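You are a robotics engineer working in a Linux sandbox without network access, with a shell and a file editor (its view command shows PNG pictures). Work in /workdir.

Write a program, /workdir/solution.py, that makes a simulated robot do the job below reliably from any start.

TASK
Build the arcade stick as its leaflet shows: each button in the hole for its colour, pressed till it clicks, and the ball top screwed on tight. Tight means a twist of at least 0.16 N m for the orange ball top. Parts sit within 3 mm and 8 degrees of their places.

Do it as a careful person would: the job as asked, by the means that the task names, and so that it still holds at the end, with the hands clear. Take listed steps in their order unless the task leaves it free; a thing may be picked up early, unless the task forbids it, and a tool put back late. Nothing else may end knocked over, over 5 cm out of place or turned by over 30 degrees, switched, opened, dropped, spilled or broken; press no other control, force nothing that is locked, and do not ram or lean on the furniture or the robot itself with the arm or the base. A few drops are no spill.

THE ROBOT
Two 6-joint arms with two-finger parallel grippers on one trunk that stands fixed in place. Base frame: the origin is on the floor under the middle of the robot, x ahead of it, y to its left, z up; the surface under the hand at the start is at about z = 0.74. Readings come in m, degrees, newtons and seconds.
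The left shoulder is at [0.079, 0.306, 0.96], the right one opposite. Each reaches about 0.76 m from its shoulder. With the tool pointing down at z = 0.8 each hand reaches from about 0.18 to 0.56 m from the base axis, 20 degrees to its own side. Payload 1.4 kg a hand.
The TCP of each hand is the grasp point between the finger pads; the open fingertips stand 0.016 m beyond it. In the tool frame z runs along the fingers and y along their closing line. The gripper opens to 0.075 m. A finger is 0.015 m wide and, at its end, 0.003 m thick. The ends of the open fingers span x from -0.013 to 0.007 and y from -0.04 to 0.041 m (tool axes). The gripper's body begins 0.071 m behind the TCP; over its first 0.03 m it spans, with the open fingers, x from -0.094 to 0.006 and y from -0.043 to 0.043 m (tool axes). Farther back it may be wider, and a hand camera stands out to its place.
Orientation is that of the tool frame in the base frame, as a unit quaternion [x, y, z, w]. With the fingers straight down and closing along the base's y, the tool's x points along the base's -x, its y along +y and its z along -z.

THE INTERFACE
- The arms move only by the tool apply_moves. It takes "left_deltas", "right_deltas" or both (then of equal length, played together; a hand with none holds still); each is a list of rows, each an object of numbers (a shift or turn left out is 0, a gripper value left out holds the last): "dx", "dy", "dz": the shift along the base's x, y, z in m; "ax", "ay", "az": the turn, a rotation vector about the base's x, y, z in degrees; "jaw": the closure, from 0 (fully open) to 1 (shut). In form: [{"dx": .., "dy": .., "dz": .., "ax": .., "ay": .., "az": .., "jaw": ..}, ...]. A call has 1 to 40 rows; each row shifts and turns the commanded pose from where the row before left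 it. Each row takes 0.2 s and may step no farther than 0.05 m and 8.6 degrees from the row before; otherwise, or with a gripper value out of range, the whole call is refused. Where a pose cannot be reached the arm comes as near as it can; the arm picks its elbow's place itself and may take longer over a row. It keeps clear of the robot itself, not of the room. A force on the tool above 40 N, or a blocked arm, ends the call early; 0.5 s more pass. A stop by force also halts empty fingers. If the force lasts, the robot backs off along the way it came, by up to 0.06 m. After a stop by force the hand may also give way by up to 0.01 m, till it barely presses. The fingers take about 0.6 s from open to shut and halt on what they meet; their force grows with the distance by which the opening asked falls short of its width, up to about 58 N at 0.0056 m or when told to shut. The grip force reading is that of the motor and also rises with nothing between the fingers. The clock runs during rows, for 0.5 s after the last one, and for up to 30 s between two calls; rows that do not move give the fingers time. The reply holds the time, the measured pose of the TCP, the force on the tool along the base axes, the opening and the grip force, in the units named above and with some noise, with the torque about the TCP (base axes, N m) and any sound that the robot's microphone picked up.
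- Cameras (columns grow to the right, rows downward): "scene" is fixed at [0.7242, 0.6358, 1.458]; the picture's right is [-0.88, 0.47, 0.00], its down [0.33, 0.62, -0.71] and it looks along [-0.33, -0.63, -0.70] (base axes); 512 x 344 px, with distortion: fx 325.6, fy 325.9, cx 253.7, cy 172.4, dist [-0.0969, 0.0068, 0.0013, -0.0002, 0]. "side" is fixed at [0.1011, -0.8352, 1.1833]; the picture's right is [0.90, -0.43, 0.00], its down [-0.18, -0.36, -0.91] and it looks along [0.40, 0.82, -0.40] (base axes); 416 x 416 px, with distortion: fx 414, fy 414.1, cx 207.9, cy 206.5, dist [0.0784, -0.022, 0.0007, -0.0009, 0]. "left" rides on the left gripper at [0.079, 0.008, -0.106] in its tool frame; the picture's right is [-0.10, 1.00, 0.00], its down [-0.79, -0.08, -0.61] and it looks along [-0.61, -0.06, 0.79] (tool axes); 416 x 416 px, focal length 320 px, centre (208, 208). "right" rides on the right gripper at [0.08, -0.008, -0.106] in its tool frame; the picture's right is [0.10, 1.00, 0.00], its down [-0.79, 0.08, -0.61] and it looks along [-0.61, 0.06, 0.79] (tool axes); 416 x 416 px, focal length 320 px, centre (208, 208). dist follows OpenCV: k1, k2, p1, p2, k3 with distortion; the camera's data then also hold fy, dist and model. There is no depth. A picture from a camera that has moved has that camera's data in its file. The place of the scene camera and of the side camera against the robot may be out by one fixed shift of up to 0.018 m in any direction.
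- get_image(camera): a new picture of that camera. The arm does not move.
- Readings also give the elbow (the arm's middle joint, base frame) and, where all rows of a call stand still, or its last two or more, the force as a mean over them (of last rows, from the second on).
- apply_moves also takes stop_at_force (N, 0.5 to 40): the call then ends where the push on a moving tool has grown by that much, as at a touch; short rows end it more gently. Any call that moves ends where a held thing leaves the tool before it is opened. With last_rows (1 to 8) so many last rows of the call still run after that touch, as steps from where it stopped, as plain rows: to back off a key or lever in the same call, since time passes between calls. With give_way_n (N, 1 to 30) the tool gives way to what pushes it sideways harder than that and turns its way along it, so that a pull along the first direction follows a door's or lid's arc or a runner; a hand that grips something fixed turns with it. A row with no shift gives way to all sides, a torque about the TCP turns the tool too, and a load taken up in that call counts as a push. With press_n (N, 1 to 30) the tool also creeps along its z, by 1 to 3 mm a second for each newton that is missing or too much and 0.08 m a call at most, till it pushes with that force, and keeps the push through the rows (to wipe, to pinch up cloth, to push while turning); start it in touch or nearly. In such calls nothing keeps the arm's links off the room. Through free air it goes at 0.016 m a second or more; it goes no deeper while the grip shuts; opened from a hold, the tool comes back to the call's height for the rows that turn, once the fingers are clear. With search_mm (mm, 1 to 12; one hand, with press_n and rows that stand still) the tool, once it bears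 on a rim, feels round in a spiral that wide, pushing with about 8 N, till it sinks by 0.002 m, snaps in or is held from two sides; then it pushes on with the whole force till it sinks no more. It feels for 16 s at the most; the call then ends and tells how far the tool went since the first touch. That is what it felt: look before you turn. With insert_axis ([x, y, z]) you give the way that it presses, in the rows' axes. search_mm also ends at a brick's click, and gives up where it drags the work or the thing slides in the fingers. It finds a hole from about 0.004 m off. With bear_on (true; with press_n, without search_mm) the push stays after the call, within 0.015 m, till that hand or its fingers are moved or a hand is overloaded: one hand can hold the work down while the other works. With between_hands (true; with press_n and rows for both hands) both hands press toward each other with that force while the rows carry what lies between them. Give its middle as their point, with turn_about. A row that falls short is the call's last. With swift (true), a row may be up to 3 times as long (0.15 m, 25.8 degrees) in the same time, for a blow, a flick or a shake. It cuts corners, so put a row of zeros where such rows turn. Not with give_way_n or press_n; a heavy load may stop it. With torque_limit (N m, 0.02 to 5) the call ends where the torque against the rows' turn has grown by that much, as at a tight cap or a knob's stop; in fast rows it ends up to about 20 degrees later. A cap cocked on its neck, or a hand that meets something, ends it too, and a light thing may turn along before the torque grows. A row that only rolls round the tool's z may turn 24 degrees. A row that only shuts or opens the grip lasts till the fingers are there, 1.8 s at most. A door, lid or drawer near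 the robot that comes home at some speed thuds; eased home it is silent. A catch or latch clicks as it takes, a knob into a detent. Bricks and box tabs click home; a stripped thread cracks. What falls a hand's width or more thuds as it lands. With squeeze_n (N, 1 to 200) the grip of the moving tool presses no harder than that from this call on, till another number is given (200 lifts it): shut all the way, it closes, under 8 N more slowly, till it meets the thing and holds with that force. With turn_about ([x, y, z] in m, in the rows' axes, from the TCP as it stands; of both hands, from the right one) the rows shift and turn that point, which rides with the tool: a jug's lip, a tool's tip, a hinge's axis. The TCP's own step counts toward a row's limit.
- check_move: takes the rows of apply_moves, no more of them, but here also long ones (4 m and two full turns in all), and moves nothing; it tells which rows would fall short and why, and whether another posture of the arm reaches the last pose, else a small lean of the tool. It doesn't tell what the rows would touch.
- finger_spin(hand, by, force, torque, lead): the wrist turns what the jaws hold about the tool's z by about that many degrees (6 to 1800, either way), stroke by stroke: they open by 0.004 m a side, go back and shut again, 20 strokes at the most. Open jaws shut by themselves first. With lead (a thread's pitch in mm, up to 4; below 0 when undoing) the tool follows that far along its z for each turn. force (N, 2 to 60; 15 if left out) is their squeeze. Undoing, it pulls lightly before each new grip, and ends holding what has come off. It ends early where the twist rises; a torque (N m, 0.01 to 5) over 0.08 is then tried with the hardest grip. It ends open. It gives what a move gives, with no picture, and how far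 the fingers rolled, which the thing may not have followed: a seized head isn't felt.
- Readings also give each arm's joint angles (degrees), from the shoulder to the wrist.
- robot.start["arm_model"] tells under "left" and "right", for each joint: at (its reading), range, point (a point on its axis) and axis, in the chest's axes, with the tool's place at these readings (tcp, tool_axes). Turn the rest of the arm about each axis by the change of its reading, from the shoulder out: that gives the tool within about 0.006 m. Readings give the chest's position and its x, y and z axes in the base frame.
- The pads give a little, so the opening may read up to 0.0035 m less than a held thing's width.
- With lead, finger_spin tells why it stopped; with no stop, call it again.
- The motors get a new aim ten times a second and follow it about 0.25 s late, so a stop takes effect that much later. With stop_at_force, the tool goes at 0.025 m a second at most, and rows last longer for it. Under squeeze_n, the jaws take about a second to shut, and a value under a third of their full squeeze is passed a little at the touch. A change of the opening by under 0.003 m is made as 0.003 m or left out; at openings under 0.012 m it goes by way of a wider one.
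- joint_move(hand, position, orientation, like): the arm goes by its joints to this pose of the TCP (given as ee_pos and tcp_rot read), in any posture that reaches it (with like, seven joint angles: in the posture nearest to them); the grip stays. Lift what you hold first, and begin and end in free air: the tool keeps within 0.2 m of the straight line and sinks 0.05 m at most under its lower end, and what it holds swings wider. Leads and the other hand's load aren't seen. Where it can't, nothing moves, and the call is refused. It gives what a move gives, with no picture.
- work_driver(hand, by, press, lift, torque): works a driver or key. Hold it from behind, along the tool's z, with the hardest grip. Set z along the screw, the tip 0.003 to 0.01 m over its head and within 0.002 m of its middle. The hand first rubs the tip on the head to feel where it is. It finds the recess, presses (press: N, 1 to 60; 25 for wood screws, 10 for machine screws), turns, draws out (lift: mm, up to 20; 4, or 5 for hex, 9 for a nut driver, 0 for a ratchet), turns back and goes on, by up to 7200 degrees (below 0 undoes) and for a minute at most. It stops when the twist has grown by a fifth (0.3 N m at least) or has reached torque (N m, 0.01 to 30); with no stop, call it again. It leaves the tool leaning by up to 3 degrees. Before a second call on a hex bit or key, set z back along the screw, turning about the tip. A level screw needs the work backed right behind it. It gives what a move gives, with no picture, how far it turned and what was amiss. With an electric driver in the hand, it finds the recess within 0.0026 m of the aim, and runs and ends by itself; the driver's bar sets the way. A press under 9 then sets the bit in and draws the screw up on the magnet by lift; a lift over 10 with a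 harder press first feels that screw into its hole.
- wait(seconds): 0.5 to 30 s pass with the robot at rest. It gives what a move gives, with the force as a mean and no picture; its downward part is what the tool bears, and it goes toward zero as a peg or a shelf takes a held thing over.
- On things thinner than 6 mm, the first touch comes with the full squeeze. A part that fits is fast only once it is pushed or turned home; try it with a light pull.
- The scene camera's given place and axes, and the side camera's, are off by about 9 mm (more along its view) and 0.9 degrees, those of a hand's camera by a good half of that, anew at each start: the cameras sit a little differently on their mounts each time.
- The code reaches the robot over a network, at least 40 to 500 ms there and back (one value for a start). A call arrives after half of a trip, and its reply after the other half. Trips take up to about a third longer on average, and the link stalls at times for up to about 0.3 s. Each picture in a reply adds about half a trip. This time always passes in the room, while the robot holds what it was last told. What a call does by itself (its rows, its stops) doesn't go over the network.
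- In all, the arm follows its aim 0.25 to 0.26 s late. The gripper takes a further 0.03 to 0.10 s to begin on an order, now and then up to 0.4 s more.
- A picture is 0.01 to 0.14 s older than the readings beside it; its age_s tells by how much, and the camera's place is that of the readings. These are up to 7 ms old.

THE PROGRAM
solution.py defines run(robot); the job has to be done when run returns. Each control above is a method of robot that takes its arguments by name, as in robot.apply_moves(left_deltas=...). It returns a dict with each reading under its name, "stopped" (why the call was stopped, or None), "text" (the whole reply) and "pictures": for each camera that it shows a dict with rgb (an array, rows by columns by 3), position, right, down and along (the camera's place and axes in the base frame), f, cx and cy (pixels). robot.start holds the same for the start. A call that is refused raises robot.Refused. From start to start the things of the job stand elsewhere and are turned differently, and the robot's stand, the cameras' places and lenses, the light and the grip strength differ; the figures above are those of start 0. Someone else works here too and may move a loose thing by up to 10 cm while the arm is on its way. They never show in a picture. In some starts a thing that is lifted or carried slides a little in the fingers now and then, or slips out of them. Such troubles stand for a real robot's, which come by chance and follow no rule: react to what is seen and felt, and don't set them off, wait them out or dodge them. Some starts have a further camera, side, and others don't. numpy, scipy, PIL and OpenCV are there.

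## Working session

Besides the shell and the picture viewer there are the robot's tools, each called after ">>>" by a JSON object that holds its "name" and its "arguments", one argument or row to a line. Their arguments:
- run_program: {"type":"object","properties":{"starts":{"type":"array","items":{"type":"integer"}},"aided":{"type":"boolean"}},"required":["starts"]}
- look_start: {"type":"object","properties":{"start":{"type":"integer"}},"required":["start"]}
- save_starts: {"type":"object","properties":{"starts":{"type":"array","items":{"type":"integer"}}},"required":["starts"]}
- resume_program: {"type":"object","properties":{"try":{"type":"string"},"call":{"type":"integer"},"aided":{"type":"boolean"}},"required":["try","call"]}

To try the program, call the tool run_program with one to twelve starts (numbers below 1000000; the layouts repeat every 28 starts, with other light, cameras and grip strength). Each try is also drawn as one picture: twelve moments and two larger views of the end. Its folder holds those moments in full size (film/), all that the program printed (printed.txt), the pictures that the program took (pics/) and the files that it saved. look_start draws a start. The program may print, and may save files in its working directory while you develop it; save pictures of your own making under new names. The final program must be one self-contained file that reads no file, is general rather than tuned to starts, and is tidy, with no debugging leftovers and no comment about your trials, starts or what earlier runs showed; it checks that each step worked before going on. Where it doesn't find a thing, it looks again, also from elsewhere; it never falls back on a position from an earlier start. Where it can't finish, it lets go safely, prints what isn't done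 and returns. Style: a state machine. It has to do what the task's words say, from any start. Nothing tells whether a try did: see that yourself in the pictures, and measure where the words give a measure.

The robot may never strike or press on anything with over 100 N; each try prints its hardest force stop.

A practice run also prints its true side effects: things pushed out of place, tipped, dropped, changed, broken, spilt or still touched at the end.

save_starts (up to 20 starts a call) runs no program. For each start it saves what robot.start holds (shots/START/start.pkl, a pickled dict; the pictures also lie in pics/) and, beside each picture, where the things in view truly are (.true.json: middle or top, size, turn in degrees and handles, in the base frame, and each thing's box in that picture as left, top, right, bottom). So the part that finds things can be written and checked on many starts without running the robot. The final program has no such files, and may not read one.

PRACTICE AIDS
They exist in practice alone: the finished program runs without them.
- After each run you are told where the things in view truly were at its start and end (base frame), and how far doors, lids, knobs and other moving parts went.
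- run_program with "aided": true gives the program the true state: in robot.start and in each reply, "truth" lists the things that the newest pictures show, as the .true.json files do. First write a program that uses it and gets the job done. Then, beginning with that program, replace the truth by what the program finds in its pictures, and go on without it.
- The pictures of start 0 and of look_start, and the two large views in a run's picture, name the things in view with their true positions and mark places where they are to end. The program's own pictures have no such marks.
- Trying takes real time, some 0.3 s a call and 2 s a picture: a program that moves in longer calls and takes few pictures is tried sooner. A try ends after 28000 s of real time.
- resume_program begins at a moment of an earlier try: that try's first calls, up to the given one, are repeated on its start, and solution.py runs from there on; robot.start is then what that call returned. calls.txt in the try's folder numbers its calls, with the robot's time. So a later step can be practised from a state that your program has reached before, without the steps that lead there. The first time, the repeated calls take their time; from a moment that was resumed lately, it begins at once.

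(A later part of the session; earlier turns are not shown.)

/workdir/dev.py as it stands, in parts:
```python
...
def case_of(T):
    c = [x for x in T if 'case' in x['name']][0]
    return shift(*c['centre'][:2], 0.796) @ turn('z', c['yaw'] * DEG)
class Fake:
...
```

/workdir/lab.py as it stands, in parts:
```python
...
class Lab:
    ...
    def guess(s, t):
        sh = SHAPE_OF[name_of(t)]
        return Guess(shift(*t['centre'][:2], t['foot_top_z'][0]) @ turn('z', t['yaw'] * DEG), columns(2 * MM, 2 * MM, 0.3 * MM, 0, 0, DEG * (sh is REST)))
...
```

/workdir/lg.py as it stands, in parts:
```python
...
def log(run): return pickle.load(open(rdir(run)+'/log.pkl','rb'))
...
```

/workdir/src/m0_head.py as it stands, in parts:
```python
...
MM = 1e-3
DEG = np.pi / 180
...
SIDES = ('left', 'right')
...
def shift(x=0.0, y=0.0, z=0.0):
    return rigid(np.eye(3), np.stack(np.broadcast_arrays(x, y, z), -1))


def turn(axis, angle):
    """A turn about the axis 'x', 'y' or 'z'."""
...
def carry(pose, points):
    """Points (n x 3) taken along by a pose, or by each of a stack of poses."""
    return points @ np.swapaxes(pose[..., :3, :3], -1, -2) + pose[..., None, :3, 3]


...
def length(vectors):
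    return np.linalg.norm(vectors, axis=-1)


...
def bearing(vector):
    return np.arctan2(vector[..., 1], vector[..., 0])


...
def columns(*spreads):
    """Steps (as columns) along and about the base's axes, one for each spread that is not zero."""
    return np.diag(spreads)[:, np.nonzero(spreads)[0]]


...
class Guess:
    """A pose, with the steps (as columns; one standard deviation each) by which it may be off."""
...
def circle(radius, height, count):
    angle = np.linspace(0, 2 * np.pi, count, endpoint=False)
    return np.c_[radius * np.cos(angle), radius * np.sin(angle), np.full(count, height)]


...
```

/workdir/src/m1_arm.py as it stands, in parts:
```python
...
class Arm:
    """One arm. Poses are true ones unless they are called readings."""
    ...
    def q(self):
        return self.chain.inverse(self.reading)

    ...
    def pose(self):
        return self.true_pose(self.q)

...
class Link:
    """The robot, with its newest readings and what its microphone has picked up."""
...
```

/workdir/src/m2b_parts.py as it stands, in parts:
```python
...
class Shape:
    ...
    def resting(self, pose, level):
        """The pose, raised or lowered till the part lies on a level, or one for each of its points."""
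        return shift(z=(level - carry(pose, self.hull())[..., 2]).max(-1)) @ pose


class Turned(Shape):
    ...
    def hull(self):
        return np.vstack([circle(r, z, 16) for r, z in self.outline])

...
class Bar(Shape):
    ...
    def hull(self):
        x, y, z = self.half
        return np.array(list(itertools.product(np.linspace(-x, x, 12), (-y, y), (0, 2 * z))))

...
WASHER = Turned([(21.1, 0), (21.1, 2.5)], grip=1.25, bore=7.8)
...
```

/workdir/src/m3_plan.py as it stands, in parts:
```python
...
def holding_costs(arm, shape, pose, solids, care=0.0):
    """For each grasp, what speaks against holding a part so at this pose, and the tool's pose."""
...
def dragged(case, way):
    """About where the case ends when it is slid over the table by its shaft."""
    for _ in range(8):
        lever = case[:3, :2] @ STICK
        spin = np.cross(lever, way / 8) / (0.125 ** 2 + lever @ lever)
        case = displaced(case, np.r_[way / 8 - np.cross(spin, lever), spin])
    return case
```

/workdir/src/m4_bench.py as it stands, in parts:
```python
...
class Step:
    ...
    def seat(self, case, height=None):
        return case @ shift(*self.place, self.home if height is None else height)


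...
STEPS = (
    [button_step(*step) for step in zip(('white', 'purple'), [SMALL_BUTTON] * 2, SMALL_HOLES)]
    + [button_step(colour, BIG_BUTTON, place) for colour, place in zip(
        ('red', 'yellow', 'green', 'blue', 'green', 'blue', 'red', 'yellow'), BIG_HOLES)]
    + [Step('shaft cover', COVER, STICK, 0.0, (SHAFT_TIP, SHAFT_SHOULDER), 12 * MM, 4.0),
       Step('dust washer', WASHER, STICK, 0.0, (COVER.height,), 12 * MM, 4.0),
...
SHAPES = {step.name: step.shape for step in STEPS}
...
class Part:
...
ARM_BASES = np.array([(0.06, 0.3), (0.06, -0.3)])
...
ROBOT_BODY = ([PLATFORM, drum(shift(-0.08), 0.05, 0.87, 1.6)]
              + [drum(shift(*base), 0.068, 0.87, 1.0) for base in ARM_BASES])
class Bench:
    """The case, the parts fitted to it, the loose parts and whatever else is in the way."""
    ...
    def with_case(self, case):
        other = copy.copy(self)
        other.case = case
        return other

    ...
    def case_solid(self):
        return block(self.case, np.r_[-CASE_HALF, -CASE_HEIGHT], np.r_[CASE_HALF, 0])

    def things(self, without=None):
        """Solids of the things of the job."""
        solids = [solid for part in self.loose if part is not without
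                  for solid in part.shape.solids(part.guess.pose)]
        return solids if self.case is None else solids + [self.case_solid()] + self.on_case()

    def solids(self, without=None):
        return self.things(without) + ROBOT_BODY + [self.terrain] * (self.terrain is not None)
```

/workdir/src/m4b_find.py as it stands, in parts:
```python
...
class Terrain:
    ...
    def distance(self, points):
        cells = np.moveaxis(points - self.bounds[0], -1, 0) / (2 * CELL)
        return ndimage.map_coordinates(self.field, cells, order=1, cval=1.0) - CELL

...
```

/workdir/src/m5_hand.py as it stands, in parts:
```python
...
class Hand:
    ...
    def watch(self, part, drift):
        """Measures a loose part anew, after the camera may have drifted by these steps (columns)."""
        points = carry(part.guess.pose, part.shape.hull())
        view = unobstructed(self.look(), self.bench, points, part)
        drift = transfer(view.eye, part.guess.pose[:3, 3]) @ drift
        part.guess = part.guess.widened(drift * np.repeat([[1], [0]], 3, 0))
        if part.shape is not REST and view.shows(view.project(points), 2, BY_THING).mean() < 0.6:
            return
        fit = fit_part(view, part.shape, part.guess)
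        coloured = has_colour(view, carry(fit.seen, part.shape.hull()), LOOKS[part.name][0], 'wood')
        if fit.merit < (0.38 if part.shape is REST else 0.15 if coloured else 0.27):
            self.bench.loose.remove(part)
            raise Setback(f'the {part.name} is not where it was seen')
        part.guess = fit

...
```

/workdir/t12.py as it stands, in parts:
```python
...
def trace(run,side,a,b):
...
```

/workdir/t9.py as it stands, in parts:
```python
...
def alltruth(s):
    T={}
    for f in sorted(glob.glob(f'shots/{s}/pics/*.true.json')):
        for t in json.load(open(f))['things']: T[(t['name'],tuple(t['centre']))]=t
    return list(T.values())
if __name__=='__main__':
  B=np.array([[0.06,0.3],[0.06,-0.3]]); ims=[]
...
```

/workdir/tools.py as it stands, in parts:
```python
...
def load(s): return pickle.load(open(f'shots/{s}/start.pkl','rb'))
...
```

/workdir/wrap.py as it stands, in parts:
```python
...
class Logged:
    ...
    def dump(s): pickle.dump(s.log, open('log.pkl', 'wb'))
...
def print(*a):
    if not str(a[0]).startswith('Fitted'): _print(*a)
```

```bash
cd /workdir; ls runs/044_start133/film; grep -v colour runs/044_start133/trace.txt | sed -n 34,52p; cat src/m4b_find.py | sed -n 1,420p
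```

```text
00_0s.png
01_88s.png
02_143s.png
03_327s.png
04_614s.png
05_849s.png
06_1121s.png
07_1330s.png
08_1708s.png
09_2206s.png
10_2413s.png
11_2550s.png
272-281 bring 8s 0.48/1.7 0.48/0.7 0.48/0.7 
281-282 inspect 1s 0.77/1.3 0.75/2.9 
282-286 press 3s  
286-286 choose 0s  === green button 
286-286 plan 1s  left cost 2.5 lean 0 direct
286-295 pick 6s 0.56/0.5 0.52/1.0 0.34/0.7 
295-303 bring 7s 0.33/1.4 0.33/0.8 0.33/0.8 
303-306 inspect 2s 0.52/1.0 0.65/3.7 0.54/2.4 0.59/3.5 
306-310 press 2s  
310-310 choose 0s  === blue button 
310-310 plan 0s  left cost 2.4 lean 0 direct
310-319 pick 5s 0.62/0.3 0.59/0.7 0.52/0.7 
319-327 bring 6s 0.40/0.4 0.40/0.2 0.40/0.2 
327-328 inspect 1s 0.65/2.3 0.68/3.9 
328-332 press 2s  
332-332 choose 0s  === green button 
332-332 plan 1s  left cost 2.3 lean 0 direct
332-342 pick 5s 0.45/0.7 0.44/1.1 0.41/1.4 
342-350 bring 6s 0.40/1.3 0.41/1.0 0.41/1.0 


# ---------------------------------------------------------------------------------------------
# Finding the loose parts, and what else is on the table

# Colours, as log(red / green) and log(blue / green), with their spreads.
TINTS = {'red': (1.25, -0.4, 0.4, 0.4), 'yellow': (0.23, -1.7, 0.2, 0.65),
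         'green': (-0.7, -0.8, 0.4, 0.4), 'blue': (-0.35, 0.55, 0.35, 0.35),
         'purple': (0.6, 0.7, 0.3, 0.4), 'orange': (0.75, -1.5, 0.2, 0.6),
         'white': (0.04, -0.1, 0.13, 0.22), 'black': (0.18, -0.28, 0.35, 0.5),
         'wood': (0.23, -0.42, 0.13, 0.22), 'brown': (0.3, -0.22, 0.2, 0.25)}
LIT_WOOD = np.array([4.94, 4.7, 4.33])      # the table with its sheen, as logarithms of its colours

# For each kind of part: its colour, the height at which to look for it, the radius of a spot
# that it fills, and a radius beyond it (mm).
LOOKS = {**{f'{colour} button': (colour, 20, 11, 28)
            for colour in ('red', 'yellow', 'green', 'blue', 'purple', 'white')},
         'ball top': ('orange', 20, 11, 28), 'dust washer': ('white', 11, 20, 32),
         'shaft cover': ('black', 11, 8, 24), 'palm rest': ('brown', 11, 0, 0)}

PATCH = CELL * np.moveaxis(np.mgrid[-28:29, -28:29], 0, -1)


def averaged(image, region):
    """For each cell of a map, its mean over a region of the PATCH round that cell."""
    margin = min(np.argwhere(region).min(), len(region) - 1 - np.argwhere(region).max())
    kernel = np.float32(region[margin:len(region) - margin, margin:len(region) - margin])
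    return cv2.filter2D(np.float32(image), -1, kernel / kernel.sum(), borderType=cv2.BORDER_CONSTANT)


def ring(inner, outer):
    return (length(PATCH) >= inner) & (length(PATCH) <= outer)


def likeness(logs, shown, colour):
    """How much (up to 1) a map, given by the logarithms of its colours, shows a colour."""
    if colour == 'brown':
        return np.clip(logs @ [5, -10, 5], -1, 0.5)
    red, blue, red_spread, blue_spread = TINTS[colour]
    like = np.exp(-((logs[..., 0] - logs[..., 1] - red) / red_spread) ** 2
                  - ((logs[..., 2] - logs[..., 1] - blue) / blue_spread) ** 2)
    if colour in ('white', 'black'):
        light, around = logs[..., 2] if colour == 'white' else logs.max(2), ring(25 * MM, 45 * MM)
        contrast = light - averaged(light * shown, around) / (averaged(shown, around) + 1e-4)
        like = like * np.clip(2 * contrast if colour == 'white' else -1.5 * contrast - 0.3, 0, 1)
    return like


def in_sight(view, points, bench):
    """Whether the view shows points, which the case or the robot's body may hide."""
    toward = unit(view.eye - points)
    shown = view.shows(view.project(points), 3) & (toward[..., 2] > np.sin(17 * DEG))
    points, toward, clear = points[shown], toward[shown], True
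    for solid in (bench.case_solid(), PLATFORM):
        for height in solid.pose[2, 3] + solid.half[2] * np.array([-0.7, 0.2, 0.95]):
            way = np.maximum(height - points[:, 2:], 0) / toward[:, 2:]
            clear = clear & (solid.distance(points + way * toward) > 0)
    shown[shown] = clear
    return shown


def beyond_case(bench, places):
    return (abs((places - bench.case[:2, 3]) @ bench.case[:2, :2]) - CASE_HALF).max(-1)


def ground(bench, places):
    """The level of the table, or of the case's top, at places."""
    return TABLE + CASE_HEIGHT * (beyond_case(bench, places) < 0)


def colour_maps(views, bench, height, colours):
    """Maps of colours, as the views show them at a height over the ground; and where they do."""
    points = np.dstack([MAP_POINTS, ground(bench, MAP_POINTS) + height])
    sums, total = np.zeros((len(colours),) + points.shape[:2]), np.zeros(points.shape[:2])
    for view in views:
        shown = in_sight(view, points, bench)
        image = sample(cv2.GaussianBlur(view.rgb, (0, 0), 1), view.project(points), cv2.INTER_LINEAR)
        weight = shown * (0.3 / length(points - view.eye)) ** 2
        sums += [weight * likeness(np.log(image + 8), shown, colour) for colour in colours]
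        total += weight
    return dict(zip(colours, sums / (total + 0.1))), total > 0


def spot_votes(image, inner, outer):
    """How much a spot stands out against all sides."""
    sector = np.rint(bearing(PATCH) / (30 * DEG)) % 12
    sides = [averaged(image, ring(outer, outer + 14 * MM) & (sector == k)) for k in range(12)]
    return averaged(image, ring(0, inner)) - np.max(sides, 0)


def bar_votes(image, yaw):
    """How much a bar of the palm rest's size stands out against both sides."""
    local = PATCH @ turn('z', yaw)[:2, :2]
    beyond = (abs(local) - REST.half[:2]).max(-1)
    sides = [averaged(image, (beyond > 0) & (beyond < 25 * MM) & (sign * local[..., 1] > 0))
             for sign in (-1, 1)]
    return averaged(image, beyond < 0) - np.max(sides, 0)


def likely_places(views, bench, names):
    """For each kind of part, where the views seem to show it: each a place and a yaw, the best first."""
    maps = {}
    for height in {LOOKS[name][1] for name in names}:
        colours = sorted({LOOKS[name][0] for name in names if LOOKS[name][1] == height})
        maps[height], seen = colour_maps(views, bench, height * MM, colours + ['wood'])
    floor = (maps[height]['wood'] > 0.15) | ~seen | (beyond_case(bench, MAP_POINTS) < 0)
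    free = ((length(MAP_POINTS[..., None, :] - ARM_BASES).min(-1) < 0.77)
            & (abs(beyond_case(bench, MAP_POINTS)) > 6 * MM))
    for solid in bench.on_case():
        free &= solid.distance(np.dstack([MAP_POINTS, np.full(free.shape, solid.pose[2, 3])])) > 4 * MM
    holes = carry(bench.case, np.pad(np.vstack([SMALL_HOLES, BIG_HOLES]), [(0, 0), (0, 1)]))[:, :2]
    places = {}
    for name in names:
        colour, height, inner, outer = LOOKS[name]
        if inner:
            votes = spot_votes(maps[height][colour], inner * MM, outer * MM)[None]
        else:
            votes = np.array([bar_votes(maps[height][colour], yaw) for yaw in np.arange(0, 180, 5) * DEG])
        best = votes.max(0) * free * averaged(floor, ring(30 * MM, 60 * MM))
        if colour == 'black':
            best *= length(MAP_POINTS[..., None, :] - holes).min(-1) > 26 * MM
        cells = np.argwhere((best == cv2.dilate(best, np.ones((9, 9)))) & (best > 0.12))
        places[name] = [(MAP_POINTS[i, j], votes[:, i, j].argmax() * np.pi / len(votes))
                        for i, j in cells[np.argsort(-best[tuple(cells.T)])][:12]]
    return places


def unobstructed(view, bench, points, part=None):
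    """The view with those things masked that stand between it and the points of a part."""
    points = points[::len(points) // 24 + 1]
    way = points[:, None] + (view.eye - points)[:, None] * np.linspace(0.12, 1, 30)[:, None] ** 1.5
    return view.without(solid.corners() for solid in bench.things(part) + [PLATFORM]
                        if solid.distance(way).min() < 0 < solid.distance(points).mean())


def best_views(views, bench, points, count, part=None):
    """The views that show the points of a part best, taken from places apart from each other."""
    middle, chosen = points.mean(0), []
    merits = [in_sight(view, points, bench).mean() ** 2 / length(middle - view.eye) for view in views]
    for k in np.argsort(merits)[::-1]:
        if merits[k] > max(0.3 * max(merits), 0.5) and len(chosen) < count and all(
                length(views[k].eye - view.eye) > 30 * MM for view in chosen):
            view = unobstructed(views[k], bench, points, part)
            chosen += [view] * bool(view.shows(view.project(points), 2, BY_THING).mean() > 0.5)
    return chosen


def has_colour(view, points, colour, background):
    """Whether the view shows the colour within the points, rather than that of the background."""
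    inside = cv2.fillConvexPoly(0 * view.hidden, cv2.convexHull(np.int32(view.project(points))), 1)
    around = cv2.dilate(inside, np.ones((25, 25))) - inside
    inside, around = (view.rgb[mask > view.hidden] for mask in (inside, around))
    if not len(inside) or not len(around):
        return False
    logs = np.log(np.median(inside, 0) + 8)
    contrast = logs.mean() - np.log(np.percentile(around, 30) + 8)
    if colour in (background, 'black'):
        return contrast > 0 if colour == background else contrast < -0.15
    own, other = (length(logs[::2] - logs[1] - TINTS[name][:2]) for name in (colour, background))
    return own < 1.4 * other


def fit_in_views(views, shape, guess, draws):
    """Fits a part to one view after the other; its score is then the mean over the views."""
    scores = []
    for view in views:
        blur = transfer(view.eye, guess.pose[:3, 3]) @ view.arm.doubt(view.q)
        guess = fit_part(view, shape, guess, draws, blur)
        scores.append(guess.merit)
        if max(scores) < 0.2 * len(scores):
            break
    guess.score = sum(scores) / (len(views) + 0.3)
    return guess


def resting_guesses(shape, place, yaw, level):
    """The ways in which a part may lie at a place, the usual one first."""
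    levels = [level + RAILS_HEIGHT, level] if shape is WASHER and level == TABLE else [level]
    ways = [(yaw, tilt, level) for level in levels for tilt in shape.stands]
    ways += [(turned, tilt, level) for tilt in shape.lies
             for turned in np.arange(0, 180 if shape.reversible else 360, 30) * DEG]
    for turned, tilt, level in ways:
        middle = shift(*place) @ turn('z', turned) @ turn('y', tilt)
        pose = shape.resting(middle @ shift(z=-shape.height / 2), level)
        swing = 10 * DEG if tilt in shape.lies else 3 * DEG * (shape is REST)
        pivot = transfer(np.r_[place, level], pose[:3, 3])
        yield Guess(pose, pivot @ columns(6 * MM, 6 * MM, 0.5 * MM, 0, 0, swing))


def leaning_guesses(bench, shape, place, yaw):
    """The ways in which a part that has fallen may lean on something at a place."""
    for turned, tilt in np.multiply(shape.leans, DEG):
        pose = shift(*place) @ turn('z', yaw + turned) @ turn('y', tilt) @ shift(*-shape.middle)
        pose = shape.resting(pose, ground(bench, carry(pose, shape.hull())[:, :2]))
        yield Guess(pose, columns(6 * MM, 6 * MM, 5 * MM, 4 * DEG, 4 * DEG, 3 * DEG))


def examine(views, bench, shape, place, yaw, habit, part=None):
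    """How the views show a part to lie at about a place; or None.

    habit is the edge score by which the usual way of lying is preferred to the others.
    """
    guesses = list(resting_guesses(shape, place, yaw, ground(bench, place)))
    views = best_views(views, bench, carry(guesses[0].pose, shape.hull()), 3, part)
    if not views:
        return None
    fits = [fit_in_views(views, shape, guess, 6) for guess in guesses]
    for fit in fits[1:]:
        fit.score -= habit
    best = max(fits, key=lambda fit: fit.score)
    if 0.15 < best.score < 0.55:
        for guess in leaning_guesses(bench, shape, best.pose[:2, 3], bearing(best.pose[:3, 0])):
            fits.append(fit_in_views(views, shape, guess, 20))
            fits[-1].score -= habit + 0.08
    return max(fits, key=lambda fit: fit.score)


def find_parts(views, bench, names, habit):
    """Looks for a loose part for each of the names, and notes on the bench those that it finds."""
    kinds = [name for name in LOOKS if name in names]
    for name, places in likely_places(views, bench, kinds).items():
        shape, count, fits = SHAPES[name], names.count(name), []
        for place, yaw in places:
            taken = [part.place for part in bench.loose] + [fit.pose[:3, 3] for fit in fits if fit.score > 0.4]
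            if sum(fit.score > 0.55 for fit in fits) < count and all(
                    length(place - other[:2]) > 22 * MM for other in taken):
                fits += filter(None, [examine(views, bench, shape, place, yaw, habit)])
        fits = sorted((fit for fit in fits if fit.score > 0.38), key=lambda fit: -fit.score)
        bench.loose += [Part(name, shape, fit, 'button' in name and fit.score > 0.5 and tilt_of(fit.pose) < DEG)
                        for fit in fits[:count]]


def find_hole(views, bench, centre, expected):
    """The direction of the hole of the ball with that centre: as the views show it, else as expected."""
    rng = np.random.default_rng(0)
    directions = unit(rng.normal(size=(6000, 3)))
    across = unit(np.cross(directions, rng.normal(size=(6000, 3))))
    rim = circle(1, 0, 8)[:, :2] @ np.stack([across, np.cross(directions, across)], 1)
    mouths = centre + BALL.middle[2] * directions
    sums, total = 0, 0.3
    for view in views:
        fit = fit_in_views([view], BALL, Guess(shift(*centre - BALL.middle), columns(MM, MM, MM, 0, 0, 0)), 1)
        places = mouths + fit.seen[:3, 3] + BALL.middle - centre
        red = np.log(cv2.GaussianBlur(view.rgb[..., 0], (0, 0), 0.8) + 8)
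        inner, outer = (sample(red, view.project(places[:, None] + radius * rim), cv2.INTER_LINEAR)
                        for radius in (1.6 * MM, 5 * MM))
        facing = (unit(view.eye - places) * directions).sum(1)
        weight = np.clip(facing - 0.3, 0, 1) * in_sight(view, places, bench) * (fit.score > 0.25)
        sums, total = sums + weight * (outer.min(1) - inner.mean(1)), total + weight
    darkness = sums / total
    if np.max(darkness) < 0.12:
        return expected
    near = directions @ directions[darkness.argmax()] > np.cos(20 * DEG)
    return unit(np.maximum(darkness - darkness.max() / 2, 0) * near @ directions)


def shows_underside(views, rest):
    """Whether the views show the palm rest's grey underside where its wooden top should be."""
    top, shares = carry(rest, REST.hull() * [0.9, 0.5, 0] + REST.height * UP), []
    for view in views:
        warmth, pixels = np.log((view.rgb[..., 0] + 8) / (view.rgb[..., 2] + 8)), view.project(top)
        shares += list(sample(warmth, pixels[None])[0][view.shows(pixels, 2)] / np.percentile(warmth, 70))
    return np.median(shares or 1) < 0.3


def along_rails(views, washer):
    """The washer's pose, turned so that its x runs along the rails on which it lies."""
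    foot = shift(*washer[:2, 3], TABLE)

    def merit(yaw):
        board = foot @ turn('z', yaw) @ shift(y=-RAILS_PLACE)
        doubt = transfer(foot[:3, 3], board[:3, 3]) @ columns(MM, MM, 0, 0, 0, 3 * DEG)
        fits = [fit_part(view, BOARD, Guess(board, doubt), draws=3) for view in views]
        return sum(fit.merit for fit in fits), np.mean([
            yaw + step_between(board, fit.pose)[5] for fit in fits])

    _, yaw = max(map(merit, np.arange(0, 360, 8) * DEG))
    return shift(*washer[:3, 3]) @ turn('z', yaw)


def case_in(view, bench):
    """The case as the view shows it between what stands on it, near where it is thought to be."""
    view = view.without(solid.corners() for solid in bench.on_case())
    return fit_case(view, Guess(bench.case, columns(MM, MM, 0, 0, 0, 0.3 * DEG)))


def hanging_guess(step, case):
    """The ways in which a part may have got stuck on the way to its seat."""
    if step.shape in (BIG_BUTTON, SMALL_BUTTON):       # cocked in the hole, it leans on the rim
        pose, pivot = step.seat(case, -5 * MM), 9 * MM
        spreads = 1.5 * MM, 1.5 * MM, 4 * MM, 25 * DEG, 25 * DEG, 0
    else:
        way, tilt = step.rims[0] - step.home - step.leeway / 2, 5 * DEG * (step.shape is not BALL)
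        pose, pivot = step.seat(case, step.rims[0] - way / 2), step.shape.middle[2]
        spreads = 0.8 * MM, 0.8 * MM, way / 3, tilt, tilt, DEG * (step.shape is REST)
    return Guess(pose, transfer(pivot * UP, np.zeros(3)) @ columns(*spreads))


def fit_at_seat(view, bench, step, leeway):
    """By what edge score the view speaks for a part being in its seat, at most leeway short of
    home; and if it rather shows the part hanging above that, how."""
    height, head = step.home + leeway / 2, step.shape.head
    points = carry(step.seat(bench.case, height), head.hull())
    case = case_in(view.without([points]), bench)
    if case is None or not view.shows(view.project(points), 2).mean() > 0.3:
        return 0, None
    view, slack = unobstructed(view, bench, points), 0.6 * MM if case.matched > 40 else 1.2 * MM
    play = columns(*leeway / 3 * UP + slack, 0, 0, DEG / 2 * (head is REST))
    home = fit_part(view, head, Guess(step.seat(case.pose, height), play), draws=4)
    askew = fit_part(view, head, hanging_guess(step, case.pose), draws=150)
    for fit in (home, askew):
        fit.score *= has_colour(view, carry(fit.seen, head.hull()), LOOKS[step.name][0], 'white')
    plain = home.score > (0.5 if head is REST else 0.28) and home.surprise < 4
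    lead = min(home.score - askew.merit + 0.1, 0.12 if plain else -0.05)
    askew.pose = bench.case @ invert(case.pose) @ askew.pose
    return lead, askew if lead < 0.05 and askew.score > 0.4 else None


def hull_of(cells):
    """The cells of the map within the convex hull of some."""
    hull = np.zeros(cells.shape, np.uint8)
    return cv2.fillConvexPoly(hull, cv2.convexHull(np.int32(np.argwhere(cells)[:, ::-1])), 1) > 0


def colour_cast(views, bench, points):
    """By how much (as logarithms) a camera's views show the wood at these points off its usual colour."""
    logs = np.vstack([np.log(sample(view.rgb, view.project(points)[None], cv2.INTER_LINEAR)[0] + 8)
                      [in_sight(view, points, bench)] for view in views])
    return np.median(logs - logs[:, 1:2], 0) + np.median(logs[:, 1]) - LIT_WOOD


class Terrain:
    """Where the table is bare, and how high the things that are no part of the job may be."""

    def __init__(self, views, bench):
        points = np.dstack([MAP_POINTS, np.full(MAP_POINTS.shape[:2], TABLE + 10 * MM)])
        room = np.min([solid.distance(points) for solid in bench.things()], 0)
        known = room < 18 * MM
        self.firm = hull_of(known)         # between things that stand on it, the table is surely there
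        points[..., 2] = TABLE
        casts = {arm: colour_cast([view for view in views if view.arm is arm], bench, points[self.firm][::7])
                 for arm in {view.arm for view in views}}
        wood, seen = np.zeros(known.shape), np.zeros(known.shape, bool)
        for view in views:
            view = view.without(carry(part.guess.pose, part.shape.hull()) for part in bench.loose
                                if view.frames(view.project(part.place), -40))
            shown = in_sight(view, points, bench)
            logs = np.log(sample(view.rgb, view.project(points), cv2.INTER_LINEAR) + 8) - casts[view.arm]
            shown &= logs.mean(2) > LIT_WOOD.mean() - 0.7       # dark things take on the wood's tint
            wood = np.maximum(wood, shown * likeness(logs, shown, 'wood'))
            seen |= shown
        labels, _ = ndimage.label(ndimage.binary_opening(ndimage.median_filter(wood, 3) > 0.4) | known)
        self.bare = labels == np.bincount(labels[known]).argmax()
        taken = ndimage.binary_opening(seen & ~self.bare & hull_of(self.bare))
        taken = ndimage.binary_propagation(taken & (room > 60 * MM), mask=taken)       # not mere shadows
        taken = ndimage.binary_fill_holes(taken)
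        heights = taken * (25 * MM + 2 * CELL * ndimage.distance_transform_edt(taken))
        levels = np.arange(27) * 2 * CELL
        self.field = 2 * CELL * ndimage.distance_transform_edt(
            ndimage.maximum_filter(heights, 2)[::2, ::2, None] <= levels)
        self.bounds = np.r_[MAP_CORNER, TABLE] + np.outer([0, 2 * CELL], self.field.shape)

    def distance(self, points):
        cells = np.moveaxis(points - self.bounds[0], -1, 0) / (2 * CELL)
        return ndimage.map_coordinates(self.field, cells, order=1, cval=1.0) - CELL

    def is_bare(self, points):
        return ndimage.map_coordinates(self.bare, ((points[:, :2] - MAP_CORNER) / CELL).T, order=0)


def free_places(bench, solids, needed):
    """Places spread over the bare table, near the case, with so much room round them."""
    room = CELL * ndimage.distance_transform_edt(bench.terrain.bare)
    points = np.dstack([MAP_POINTS, np.full(room.shape, TABLE + 10 * MM)])
    for solid in solids:
        room = np.minimum(room, solid.distance(points))
    reach = length(MAP_POINTS[..., None, :] - ARM_BASES).min(-1)
    merit = np.minimum(room, needed + 30 * MM) - 0.3 * abs(reach - 0.38) - 0.1 * beyond_case(bench, MAP_POINTS)
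    merit[(room < needed) | (abs(reach - 0.4) > 0.2) | (MAP_POINTS[..., 0] < 0.2) | ~bench.terrain.firm] = -np.inf
    places = []
    while len(places) < 12 and merit.max() > -np.inf:
        places.append(MAP_POINTS[np.unravel_index(merit.argmax(), merit.shape)])
        merit[length(MAP_POINTS - places[-1]) < 80 * MM] = -np.inf
    return places


def spots_for(bench, part, lying):
    """Poses in which a part can be set down: standing, and if need be on its side."""
    shape, solids = part.shape, bench.solids(part)
    if bench.rack is not None:
        if shape is WASHER and not lying:
            return [bench.rack]
        solids.append(drum(bench.rack, 90 * MM, -0.1, 0.1))
    places = free_places(bench, solids, min(length(shape.hull()[:, :2]).max(), 55 * MM) + 25 * MM)
    ways = [(place, yaw * DEG, 0.0) for place in places for yaw in range(0, 180, 20 if shape is REST else 180)]
    if lying:
        ways += [(place, yaw * DEG, tilt) for place in places[:3] for yaw in range(0, 360, 45)
                 for tilt in ((np.pi / 2,) if shape in (BALL, REST) else shape.lies)]
    spots = [shape.resting(shift(*place) @ turn('z', yaw) @ turn('y', tilt) @ shift(z=-shape.height / 2), TABLE)
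             for place, yaw, tilt in ways]
    if shape is REST:
        line = np.linspace(-1, 1, 12)[:, None] * [REST.half[0], 0, 0] + REST.middle
        spots = [spot for spot in spots
                 if min(solid.distance(carry(spot, line)).min() for solid in solids) > 40 * MM
                 and bench.terrain.is_bare(carry(spot, line)).all()]
    return spots
```

```bash
cd /workdir && cat t54.py; cat dev.py; cat t26.py | head -50
```

```text
from lg import *
# natural moves: things whose place changes although they have not been taken yet
for d in sorted(sum((glob.glob('/workdir/runs/%s*'%r) for r in sys.argv[1:]),[])):
    run=d.split('/')[-1]
    try: L=log(run)
    except Exception: continue
    T0=L[0][2].get('truth')
    if not T0: continue
    tr=[l.split() for l in open(d+'/trace.txt') if ' colour ' not in l]
    def state(i):
        s=[t[1] for t in tr if '-' in t[0] and int(t[0].split('-')[0])<i<=int(t[0].split('-')[1])]
        n=[' '.join(t[t.index('===')+1:][:2]) for t in tr if '===' in t and int(t[0].split('-')[0])<i]
        return s[:1],n[-1:]
    known={}
    for t in T0: known.setdefault(t['name'],[]).append(t)
    done=set()
    lastseen={}
    for i,x in enumerate(L):
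        if x[0]!='get_image': continue
        for t in x[2].get('truth',[]):
            if t['name'] not in known: continue
            c=np.array(t['centre']); k=min(range(len(known[t['name']])),key=lambda k:length(c-known[t['name']][k]['centre'])); o=known[t['name']][k]
            dd=length(c-o['centre'])
            if dd<0.003: lastseen[t['name'],k]=i
            if 0.003<dd<0.12 and abs(c[2]-o['centre'][2])<0.016 and c[2]<0.775 and (t['name'],k) not in done:
                done.add((t['name'],k)); print(run,lastseen.get((t['name'],k)),i,t['name'],'d %.0f'%(dd*1e3),'yaw %.0f'%((t['yaw']-o['yaw']+180)%360-180),'tilt',t['tilt'],*state(i))
"helpers for offline work: core = the modules of src in one namespace"
import glob, pickle, sys, time, types, numpy as np, cv2
from tools import up, save, grid, load, truth
np.set_printoptions(precision=3, suppress=True, linewidth=170)
def core(files=None):
    m = types.ModuleType('core'); sys.modules['core'] = m
    for f in files or sorted(glob.glob('/workdir/src/m*.py')): exec(compile(open(f).read(), f, 'exec'), m.__dict__)
    return m
C = core(); globals().update({k: v for k, v in C.__dict__.items() if not k.startswith('__')})
def case_of(T):
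    c = [x for x in T if 'case' in x['name']][0]
    return shift(*c['centre'][:2], 0.796) @ turn('z', c['yaw'] * DEG)
class Fake:
    def __init__(s, st): s.start = st
from t11 import *
def dragged(case,d,c=0.14):
    for k in range(8):
        r=carry(case,np.r_[STICK,0][None])[0]-case[:3,3]; w=np.cross(r,d/8)[2]/(c*c+r@r)
        case=displaced(case,np.r_[d/8-np.cross(w*UP,r),0,0,w])
    return case
for s,k in [(7,12),(9,12),(25,12),(13,3),(24,1),(27,13)]:
    B=bench_of(s); link=Link(Fake(load(s))); arms=[Arm(link,h) for h in SIDES]; st=STEPS[k]; case=B.case
    part=max((p for p in B.loose if p.name==st.name),key=lambda p:p.place[0])
    for x in STEPS[:min(k,10)]:
        B.loose.remove(min((p for p in B.loose if p.name==x.name),key=lambda p:p.place[0])); B.fitted.append(x)
    print(s,st.name)
    for dist in (0.02,0.03,0.045,0.06):
        o=''
        for a in range(0,360,30):
            B.case=dragged(case,dist*np.array([np.cos(a*DEG),np.sin(a*DEG),0]))
            gap=min(B.case_solid().distance(carry(p.guess.pose,p.shape.hull())).min() for p in B.loose)
            S=B.solids(part)
            c=min(holding_costs(arm,part.shape,part.guess.pose if k<13 else st.seat(B.case,st.release),S,k==13)[0].min() for arm in arms)
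            o+='%4s%s'%('%.0f'%c if c<99 else '-','x' if gap<0.004 else ' ')
        print('  ',dist,o)
```

```bash
cd /workdir && cat > t80.py <<'EOF'
from lg import *
# natural moves found through 'not where it was seen'
for d in sorted(sum((glob.glob('/workdir/runs/%s*'%r) for r in sys.argv[1:]),[])):
    run=d.split('/')[-1]
    try: L=log(run)
    except Exception: continue
    T0=L[0][2].get('truth')
    if not T0: continue
    tr=[l.split() for l in open(d+'/trace.txt') if ' colour ' not in l]
    ev=[(int(t[0].split('-')[0]),int(t[0].split('-')[1]),' '.join(t[t.index('SETBACK')+1:])) for t in tr if 'SETBACK' in t and 'not where' in ' '.join(t)]
    for a,b,txt in ev[:1]:
        before={}; 
        for x in L[:a-1]:
            for t in x[2].get('truth',[]): before[(t['name'],tuple(np.round(t['centre'],2)))]=t
        done=False
        for i,x in enumerate(L[a-1:b+60]):
            for t in x[2].get('truth',[]):
                if txt.split()[1] not in t['name'] or t['centre'][2]>0.775: continue
                olds=[o for k,o in before.items() if k[0]==t['name']]
                if not olds: continue
                o=min(olds,key=lambda o:length(np.subtract(o['centre'],t['centre']))); dd=np.subtract(t['centre'],o['centre'])
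                if length(dd)>0.01 and not done: done=True; print(run,a,t['name'],o['centre'],'->',t['centre'],'d %.0f dir %.0f yaw %.0f'%(length(dd)*1e3,bearing(dd)/DEG,(t['yaw']-o['yaw']+180)%360-180),'tilt',t['tilt'])
EOF
python3 t80.py 030 031 033 034 035 038 044; cat t11.py | head -30
```

```text
030_start6 120 small purple arcade button [0.44, 0.125, 0.756] -> [0.44, 0.184, 0.756] d 59 dir 90 yaw 7 tilt 0
031_start14 348 black shaft cover [0.493, 0.15, 0.747] -> [0.292, 0.083, 0.756] d 212 dir -162 yaw 129 tilt 1
031_start16 530 wooden palm rest [0.669, 0.504, 0.748] -> [0.363, -0.23, 0.749] d 795 dir -113 yaw -50 tilt 0
031_start19 121 small purple arcade button [0.575, 0.352, 0.756] -> [0.577, 0.412, 0.756] d 60 dir 88 yaw 5 tilt 0
033_start24 151 small purple arcade button [0.662, -0.02, 0.756] -> [0.626, 0.029, 0.756] d 61 dir 126 yaw -1 tilt 0
033_start27 98 small white arcade button [0.392, -0.411, 0.756] -> [0.341, -0.422, 0.756] d 52 dir -168 yaw 8 tilt 0
034_start33 121 small purple arcade button [0.623, 0.012, 0.756] -> [0.685, 0.087, 0.756] d 97 dir 50 yaw 1 tilt 0
035_start37 97 small white arcade button [0.565, -0.355, 0.756] -> [0.613, -0.403, 0.756] d 68 dir -45 yaw 8 tilt 0
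035_start51 146 red arcade button [0.234, -0.259, 0.756] -> [0.286, -0.279, 0.756] d 56 dir -21 yaw 21 tilt 0
035_start52 151 small purple arcade button [0.662, -0.02, 0.756] -> [0.648, -0.079, 0.756] d 61 dir -103 yaw -6 tilt 0
035_start69 269 blue arcade button [0.628, -0.361, 0.756] -> [0.622, -0.418, 0.756] d 57 dir -96 yaw -3 tilt 0
038_start78 141 small purple arcade button [0.322, 0.101, 0.757] -> [0.268, 0.076, 0.756] d 60 dir -155 yaw -2 tilt 0
038_start81 468 orange ball top [0.666, -0.015, 0.756] -> [0.62, 0.005, 0.756] d 50 dir 157 yaw -1 tilt 0
038_start88 276 blue arcade button [0.303, -0.376, 0.756] -> [0.276, -0.338, 0.756] d 47 dir 125 yaw 7 tilt 0
038_start97 568 wooden palm rest [0.313, 0.108, 0.752] -> [0.391, 0.118, 0.748] d 79 dir 7 yaw 1 tilt 0
044_start133 169 yellow arcade button [0.181, 0.309, 0.756] -> [0.133, 0.24, 0.756] d 84 dir -125 yaw 1 tilt 0
044_start141 447 orange ball top [0.531, 0.155, 0.756] -> [0.492, 0.156, 0.757] d 39 dir 179 yaw -1 tilt 2
044_start142 196 green arcade button [0.396, -0.328, 0.756] -> [0.338, -0.37, 0.756] d 72 dir -144 yaw 4 tilt 0
044_start145 251 green arcade button [0.264, -0.09, 0.756] -> [0.191, -0.099, 0.756] d 74 dir -173 yaw 1 tilt 0
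from dev import *
from t9 import alltruth
from sv import name_of, SH
def bench_of(s):
    T=alltruth(s); B=Bench(); B.case=case_of(T)
    for t in T:
        n=name_of(t)
        if n:
            sh=SH[n]; P=shift(*t['centre'])@turn('z',t['yaw']*DEG)@turn('y',t['tilt']*DEG)@shift(z=-sh.height/2)
            B.loose.append(Part(n,sh,Guess(sh.resting(P,0.754 if sh is WASHER else 0.74),columns(MM,MM,0,0,0,0))))
            if sh is WASHER: B.rack=B.loose[-1].place
    pts=np.dstack([MAP_POINTS,np.full(MAP_POINTS.shape[:2],TABLE+0.01)]); known=np.min([x.distance(pts) for x in B.things()],0)<0.018
    t=Terrain.__new__(Terrain); t.firm=hull_of(known); t.bare=ndimage.binary_dilation(t.firm,iterations=14); t.field=np.ones((2,2,2)); t.low=np.array([-5,-5,0.]); B.terrain=t
    return B
def desc(tool): return '%.0f'%((np.pi-tilt_of(tool))/DEG)
def sim(B,arms,steps=STEPS):
    o=[]
    for st in steps:
        part=min((p for p in B.loose if p.name==st.name),key=lambda p:length(p.place-st.seat(B.case)[:3,3])); txt=''; direct=not(st.shape is BALL and tilt_of(part.guess.pose)>0.1); c0=None
        for k in range(4):
            tr=plan_transfer(arms,st,part.guess.pose,st.seat(B.case,st.release),lambda:spots_for(B,part,tilt_of(part.guess.pose)>100*DEG),B.solids(part),direct)
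            if tr.cost==np.inf: txt+='NONE(%.3f)'%min(length((part.guess.pose[:3,3]-a.chain.base)[:2]) for a in arms); break
            c0=c0 or tr.cost
            txt+=tr.arm.side[0].upper()+desc(tr.take)
            if tr.final: break
            part.guess=Guess(tr.bring@invert(tr.take)@part.guess.pose,part.guess.doubt); direct=direct or tilt_of(part.guess.pose)<0.02
        if c0 and c0>18: txt+='$%d'%c0
        B.loose.remove(part); B.fitted.append(st)
        if st.shape is BALL:
            p=plan_stroke(arms,carry(st.seat(B.case),BALL.middle[None])[0],0.055,B.solids()[:-0 or None] if 0 else [x for x in B.solids() if length(x.pose[:3,3]-st.seat(B.case)[:3,3]-BALL.middle)>0.02] if 0 else (B.fitted.pop(),B.solids(),B.fitted.append(st))[1])
```

```bash
cd /workdir && cat > t81.py <<'EOF'
from dev import *
from t9 import alltruth
from multiprocessing import Pool
def name_of(t):
    n = t['name']
    return n.replace('small ', '').replace('arcade ', '') if 'button' in n else next((k for k in ('shaft cover', 'dust washer', 'ball top', 'palm rest') if k in n), None)
def bench_of(s):
    T=alltruth(s); B=Bench(); B.case=case_of(T)
    for t in T:
        n=name_of(t)
        if n:
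            sh=SHAPES[n]; P=shift(*t['centre'])@turn('z',t['yaw']*DEG)@turn('y',t['tilt']*DEG)@shift(z=-sh.height/2)
            B.loose.append(Part(n,sh,Guess(sh.resting(P,0.754 if sh is WASHER else 0.74),columns(MM,MM,0,0,0,0))))
    return B
W=np.array([2,5,1.5,1,2,2,1,1,.5,.5,.3,0,.7,.3]); W/=W.sum()
def one(s):
    rng=np.random.default_rng(s); link=Link(Fake(load(s))); arms=[Arm(link,h) for h in SIDES]; out=[]; B0=bench_of(s)
    while len(out)<150:
        B=copy.copy(B0); B.loose=[copy.copy(p) for p in B0.loose]; B.fitted=[]; k=rng.choice(14,p=W)
        for st in STEPS[:k+1]:
            part=min((p for p in B.loose if p.name==st.name),key=lambda p:length(p.place-st.seat(B.case)[:3,3]))
            if st is not STEPS[k]: B.loose.remove(part); B.fitted.append(st)
        for _ in range(30):
            a=rng.uniform(0,7); pose=shift(*rng.uniform(0.047,0.1)*np.array([np.cos(a),np.sin(a),0]))@part.guess.pose
            if min(x.distance(carry(pose,part.shape.hull())).min() for x in B.things(part))>0.01: break
        else: continue
        c=min(holding_costs(arm,part.shape,pose,B.solids(part))[0].min() for arm in arms); p=pose[:2,3]; kind='ok'
        if c>30:
            far=length(p-ARM_BASES).min()
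            free=min(holding_costs(arm,part.shape,pose,ROBOT_BODY)[0].min() for arm in arms)
            kind='far' if far>0.69 and free>30 else 'platform' if free>30 else 'crowded'
            if kind=='crowded':
                for way in np.vstack([circle(f*MM,0,12) for f in (20,36)]):
                    M=B.with_case(dragged(B.case,way))
                    if min(M.case_solid().distance(carry(q.guess.pose if q is not part else pose,q.shape.hull())).min() for q in B.loose)>6*MM and min(holding_costs(arm,part.shape,pose,M.solids(part))[0].min() for arm in arms)<30: kind='slide'; break
        out.append((s,part.name,p,kind))
    return out
if __name__=='__main__':
    R=sum(Pool(6).map(one,range(28)),[]); pickle.dump(R,open('t81.pkl','wb'))
    print({k:round(v/len(R)*100,1) for k,v in Counter(r[3] for r in R).items()})
    for kind in ('platform','far','crowded'):
        print(kind,Counter(r[0] for r in R if r[3]==kind).most_common(8))
    print(np.percentile([r[2][0] for r in R if r[3]=='platform'],[10,25,50,75,90]))
    print(np.percentile([length(r[2]-ARM_BASES).min() for r in R if r[3]=='far'],[10,25,50,75,90]))
EOF
nproc; time OMP_NUM_THREADS=1 python3 t81.py
```

```text
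2
{'ok': 96.8, 'far': 1.6, 'platform': 0.5, 'slide': 0.5, 'crowded': 0.5}
platform [(3, 9), (21, 5), (5, 2), (18, 2), (26, 2), (1, 1), (23, 1)]
far [(0, 19), (24, 16), (9, 13), (13, 7), (19, 3), (12, 2), (17, 2), (1, 1)]
crowded [(24, 13), (7, 4), (9, 2), (21, 2), (14, 1), (25, 1)]
[0.118 0.128 0.137 0.146 0.151]
[0.723 0.732 0.745 0.76  0.771]
real	3m46.648s
user	6m56.744s
sys	0m22.095s
```

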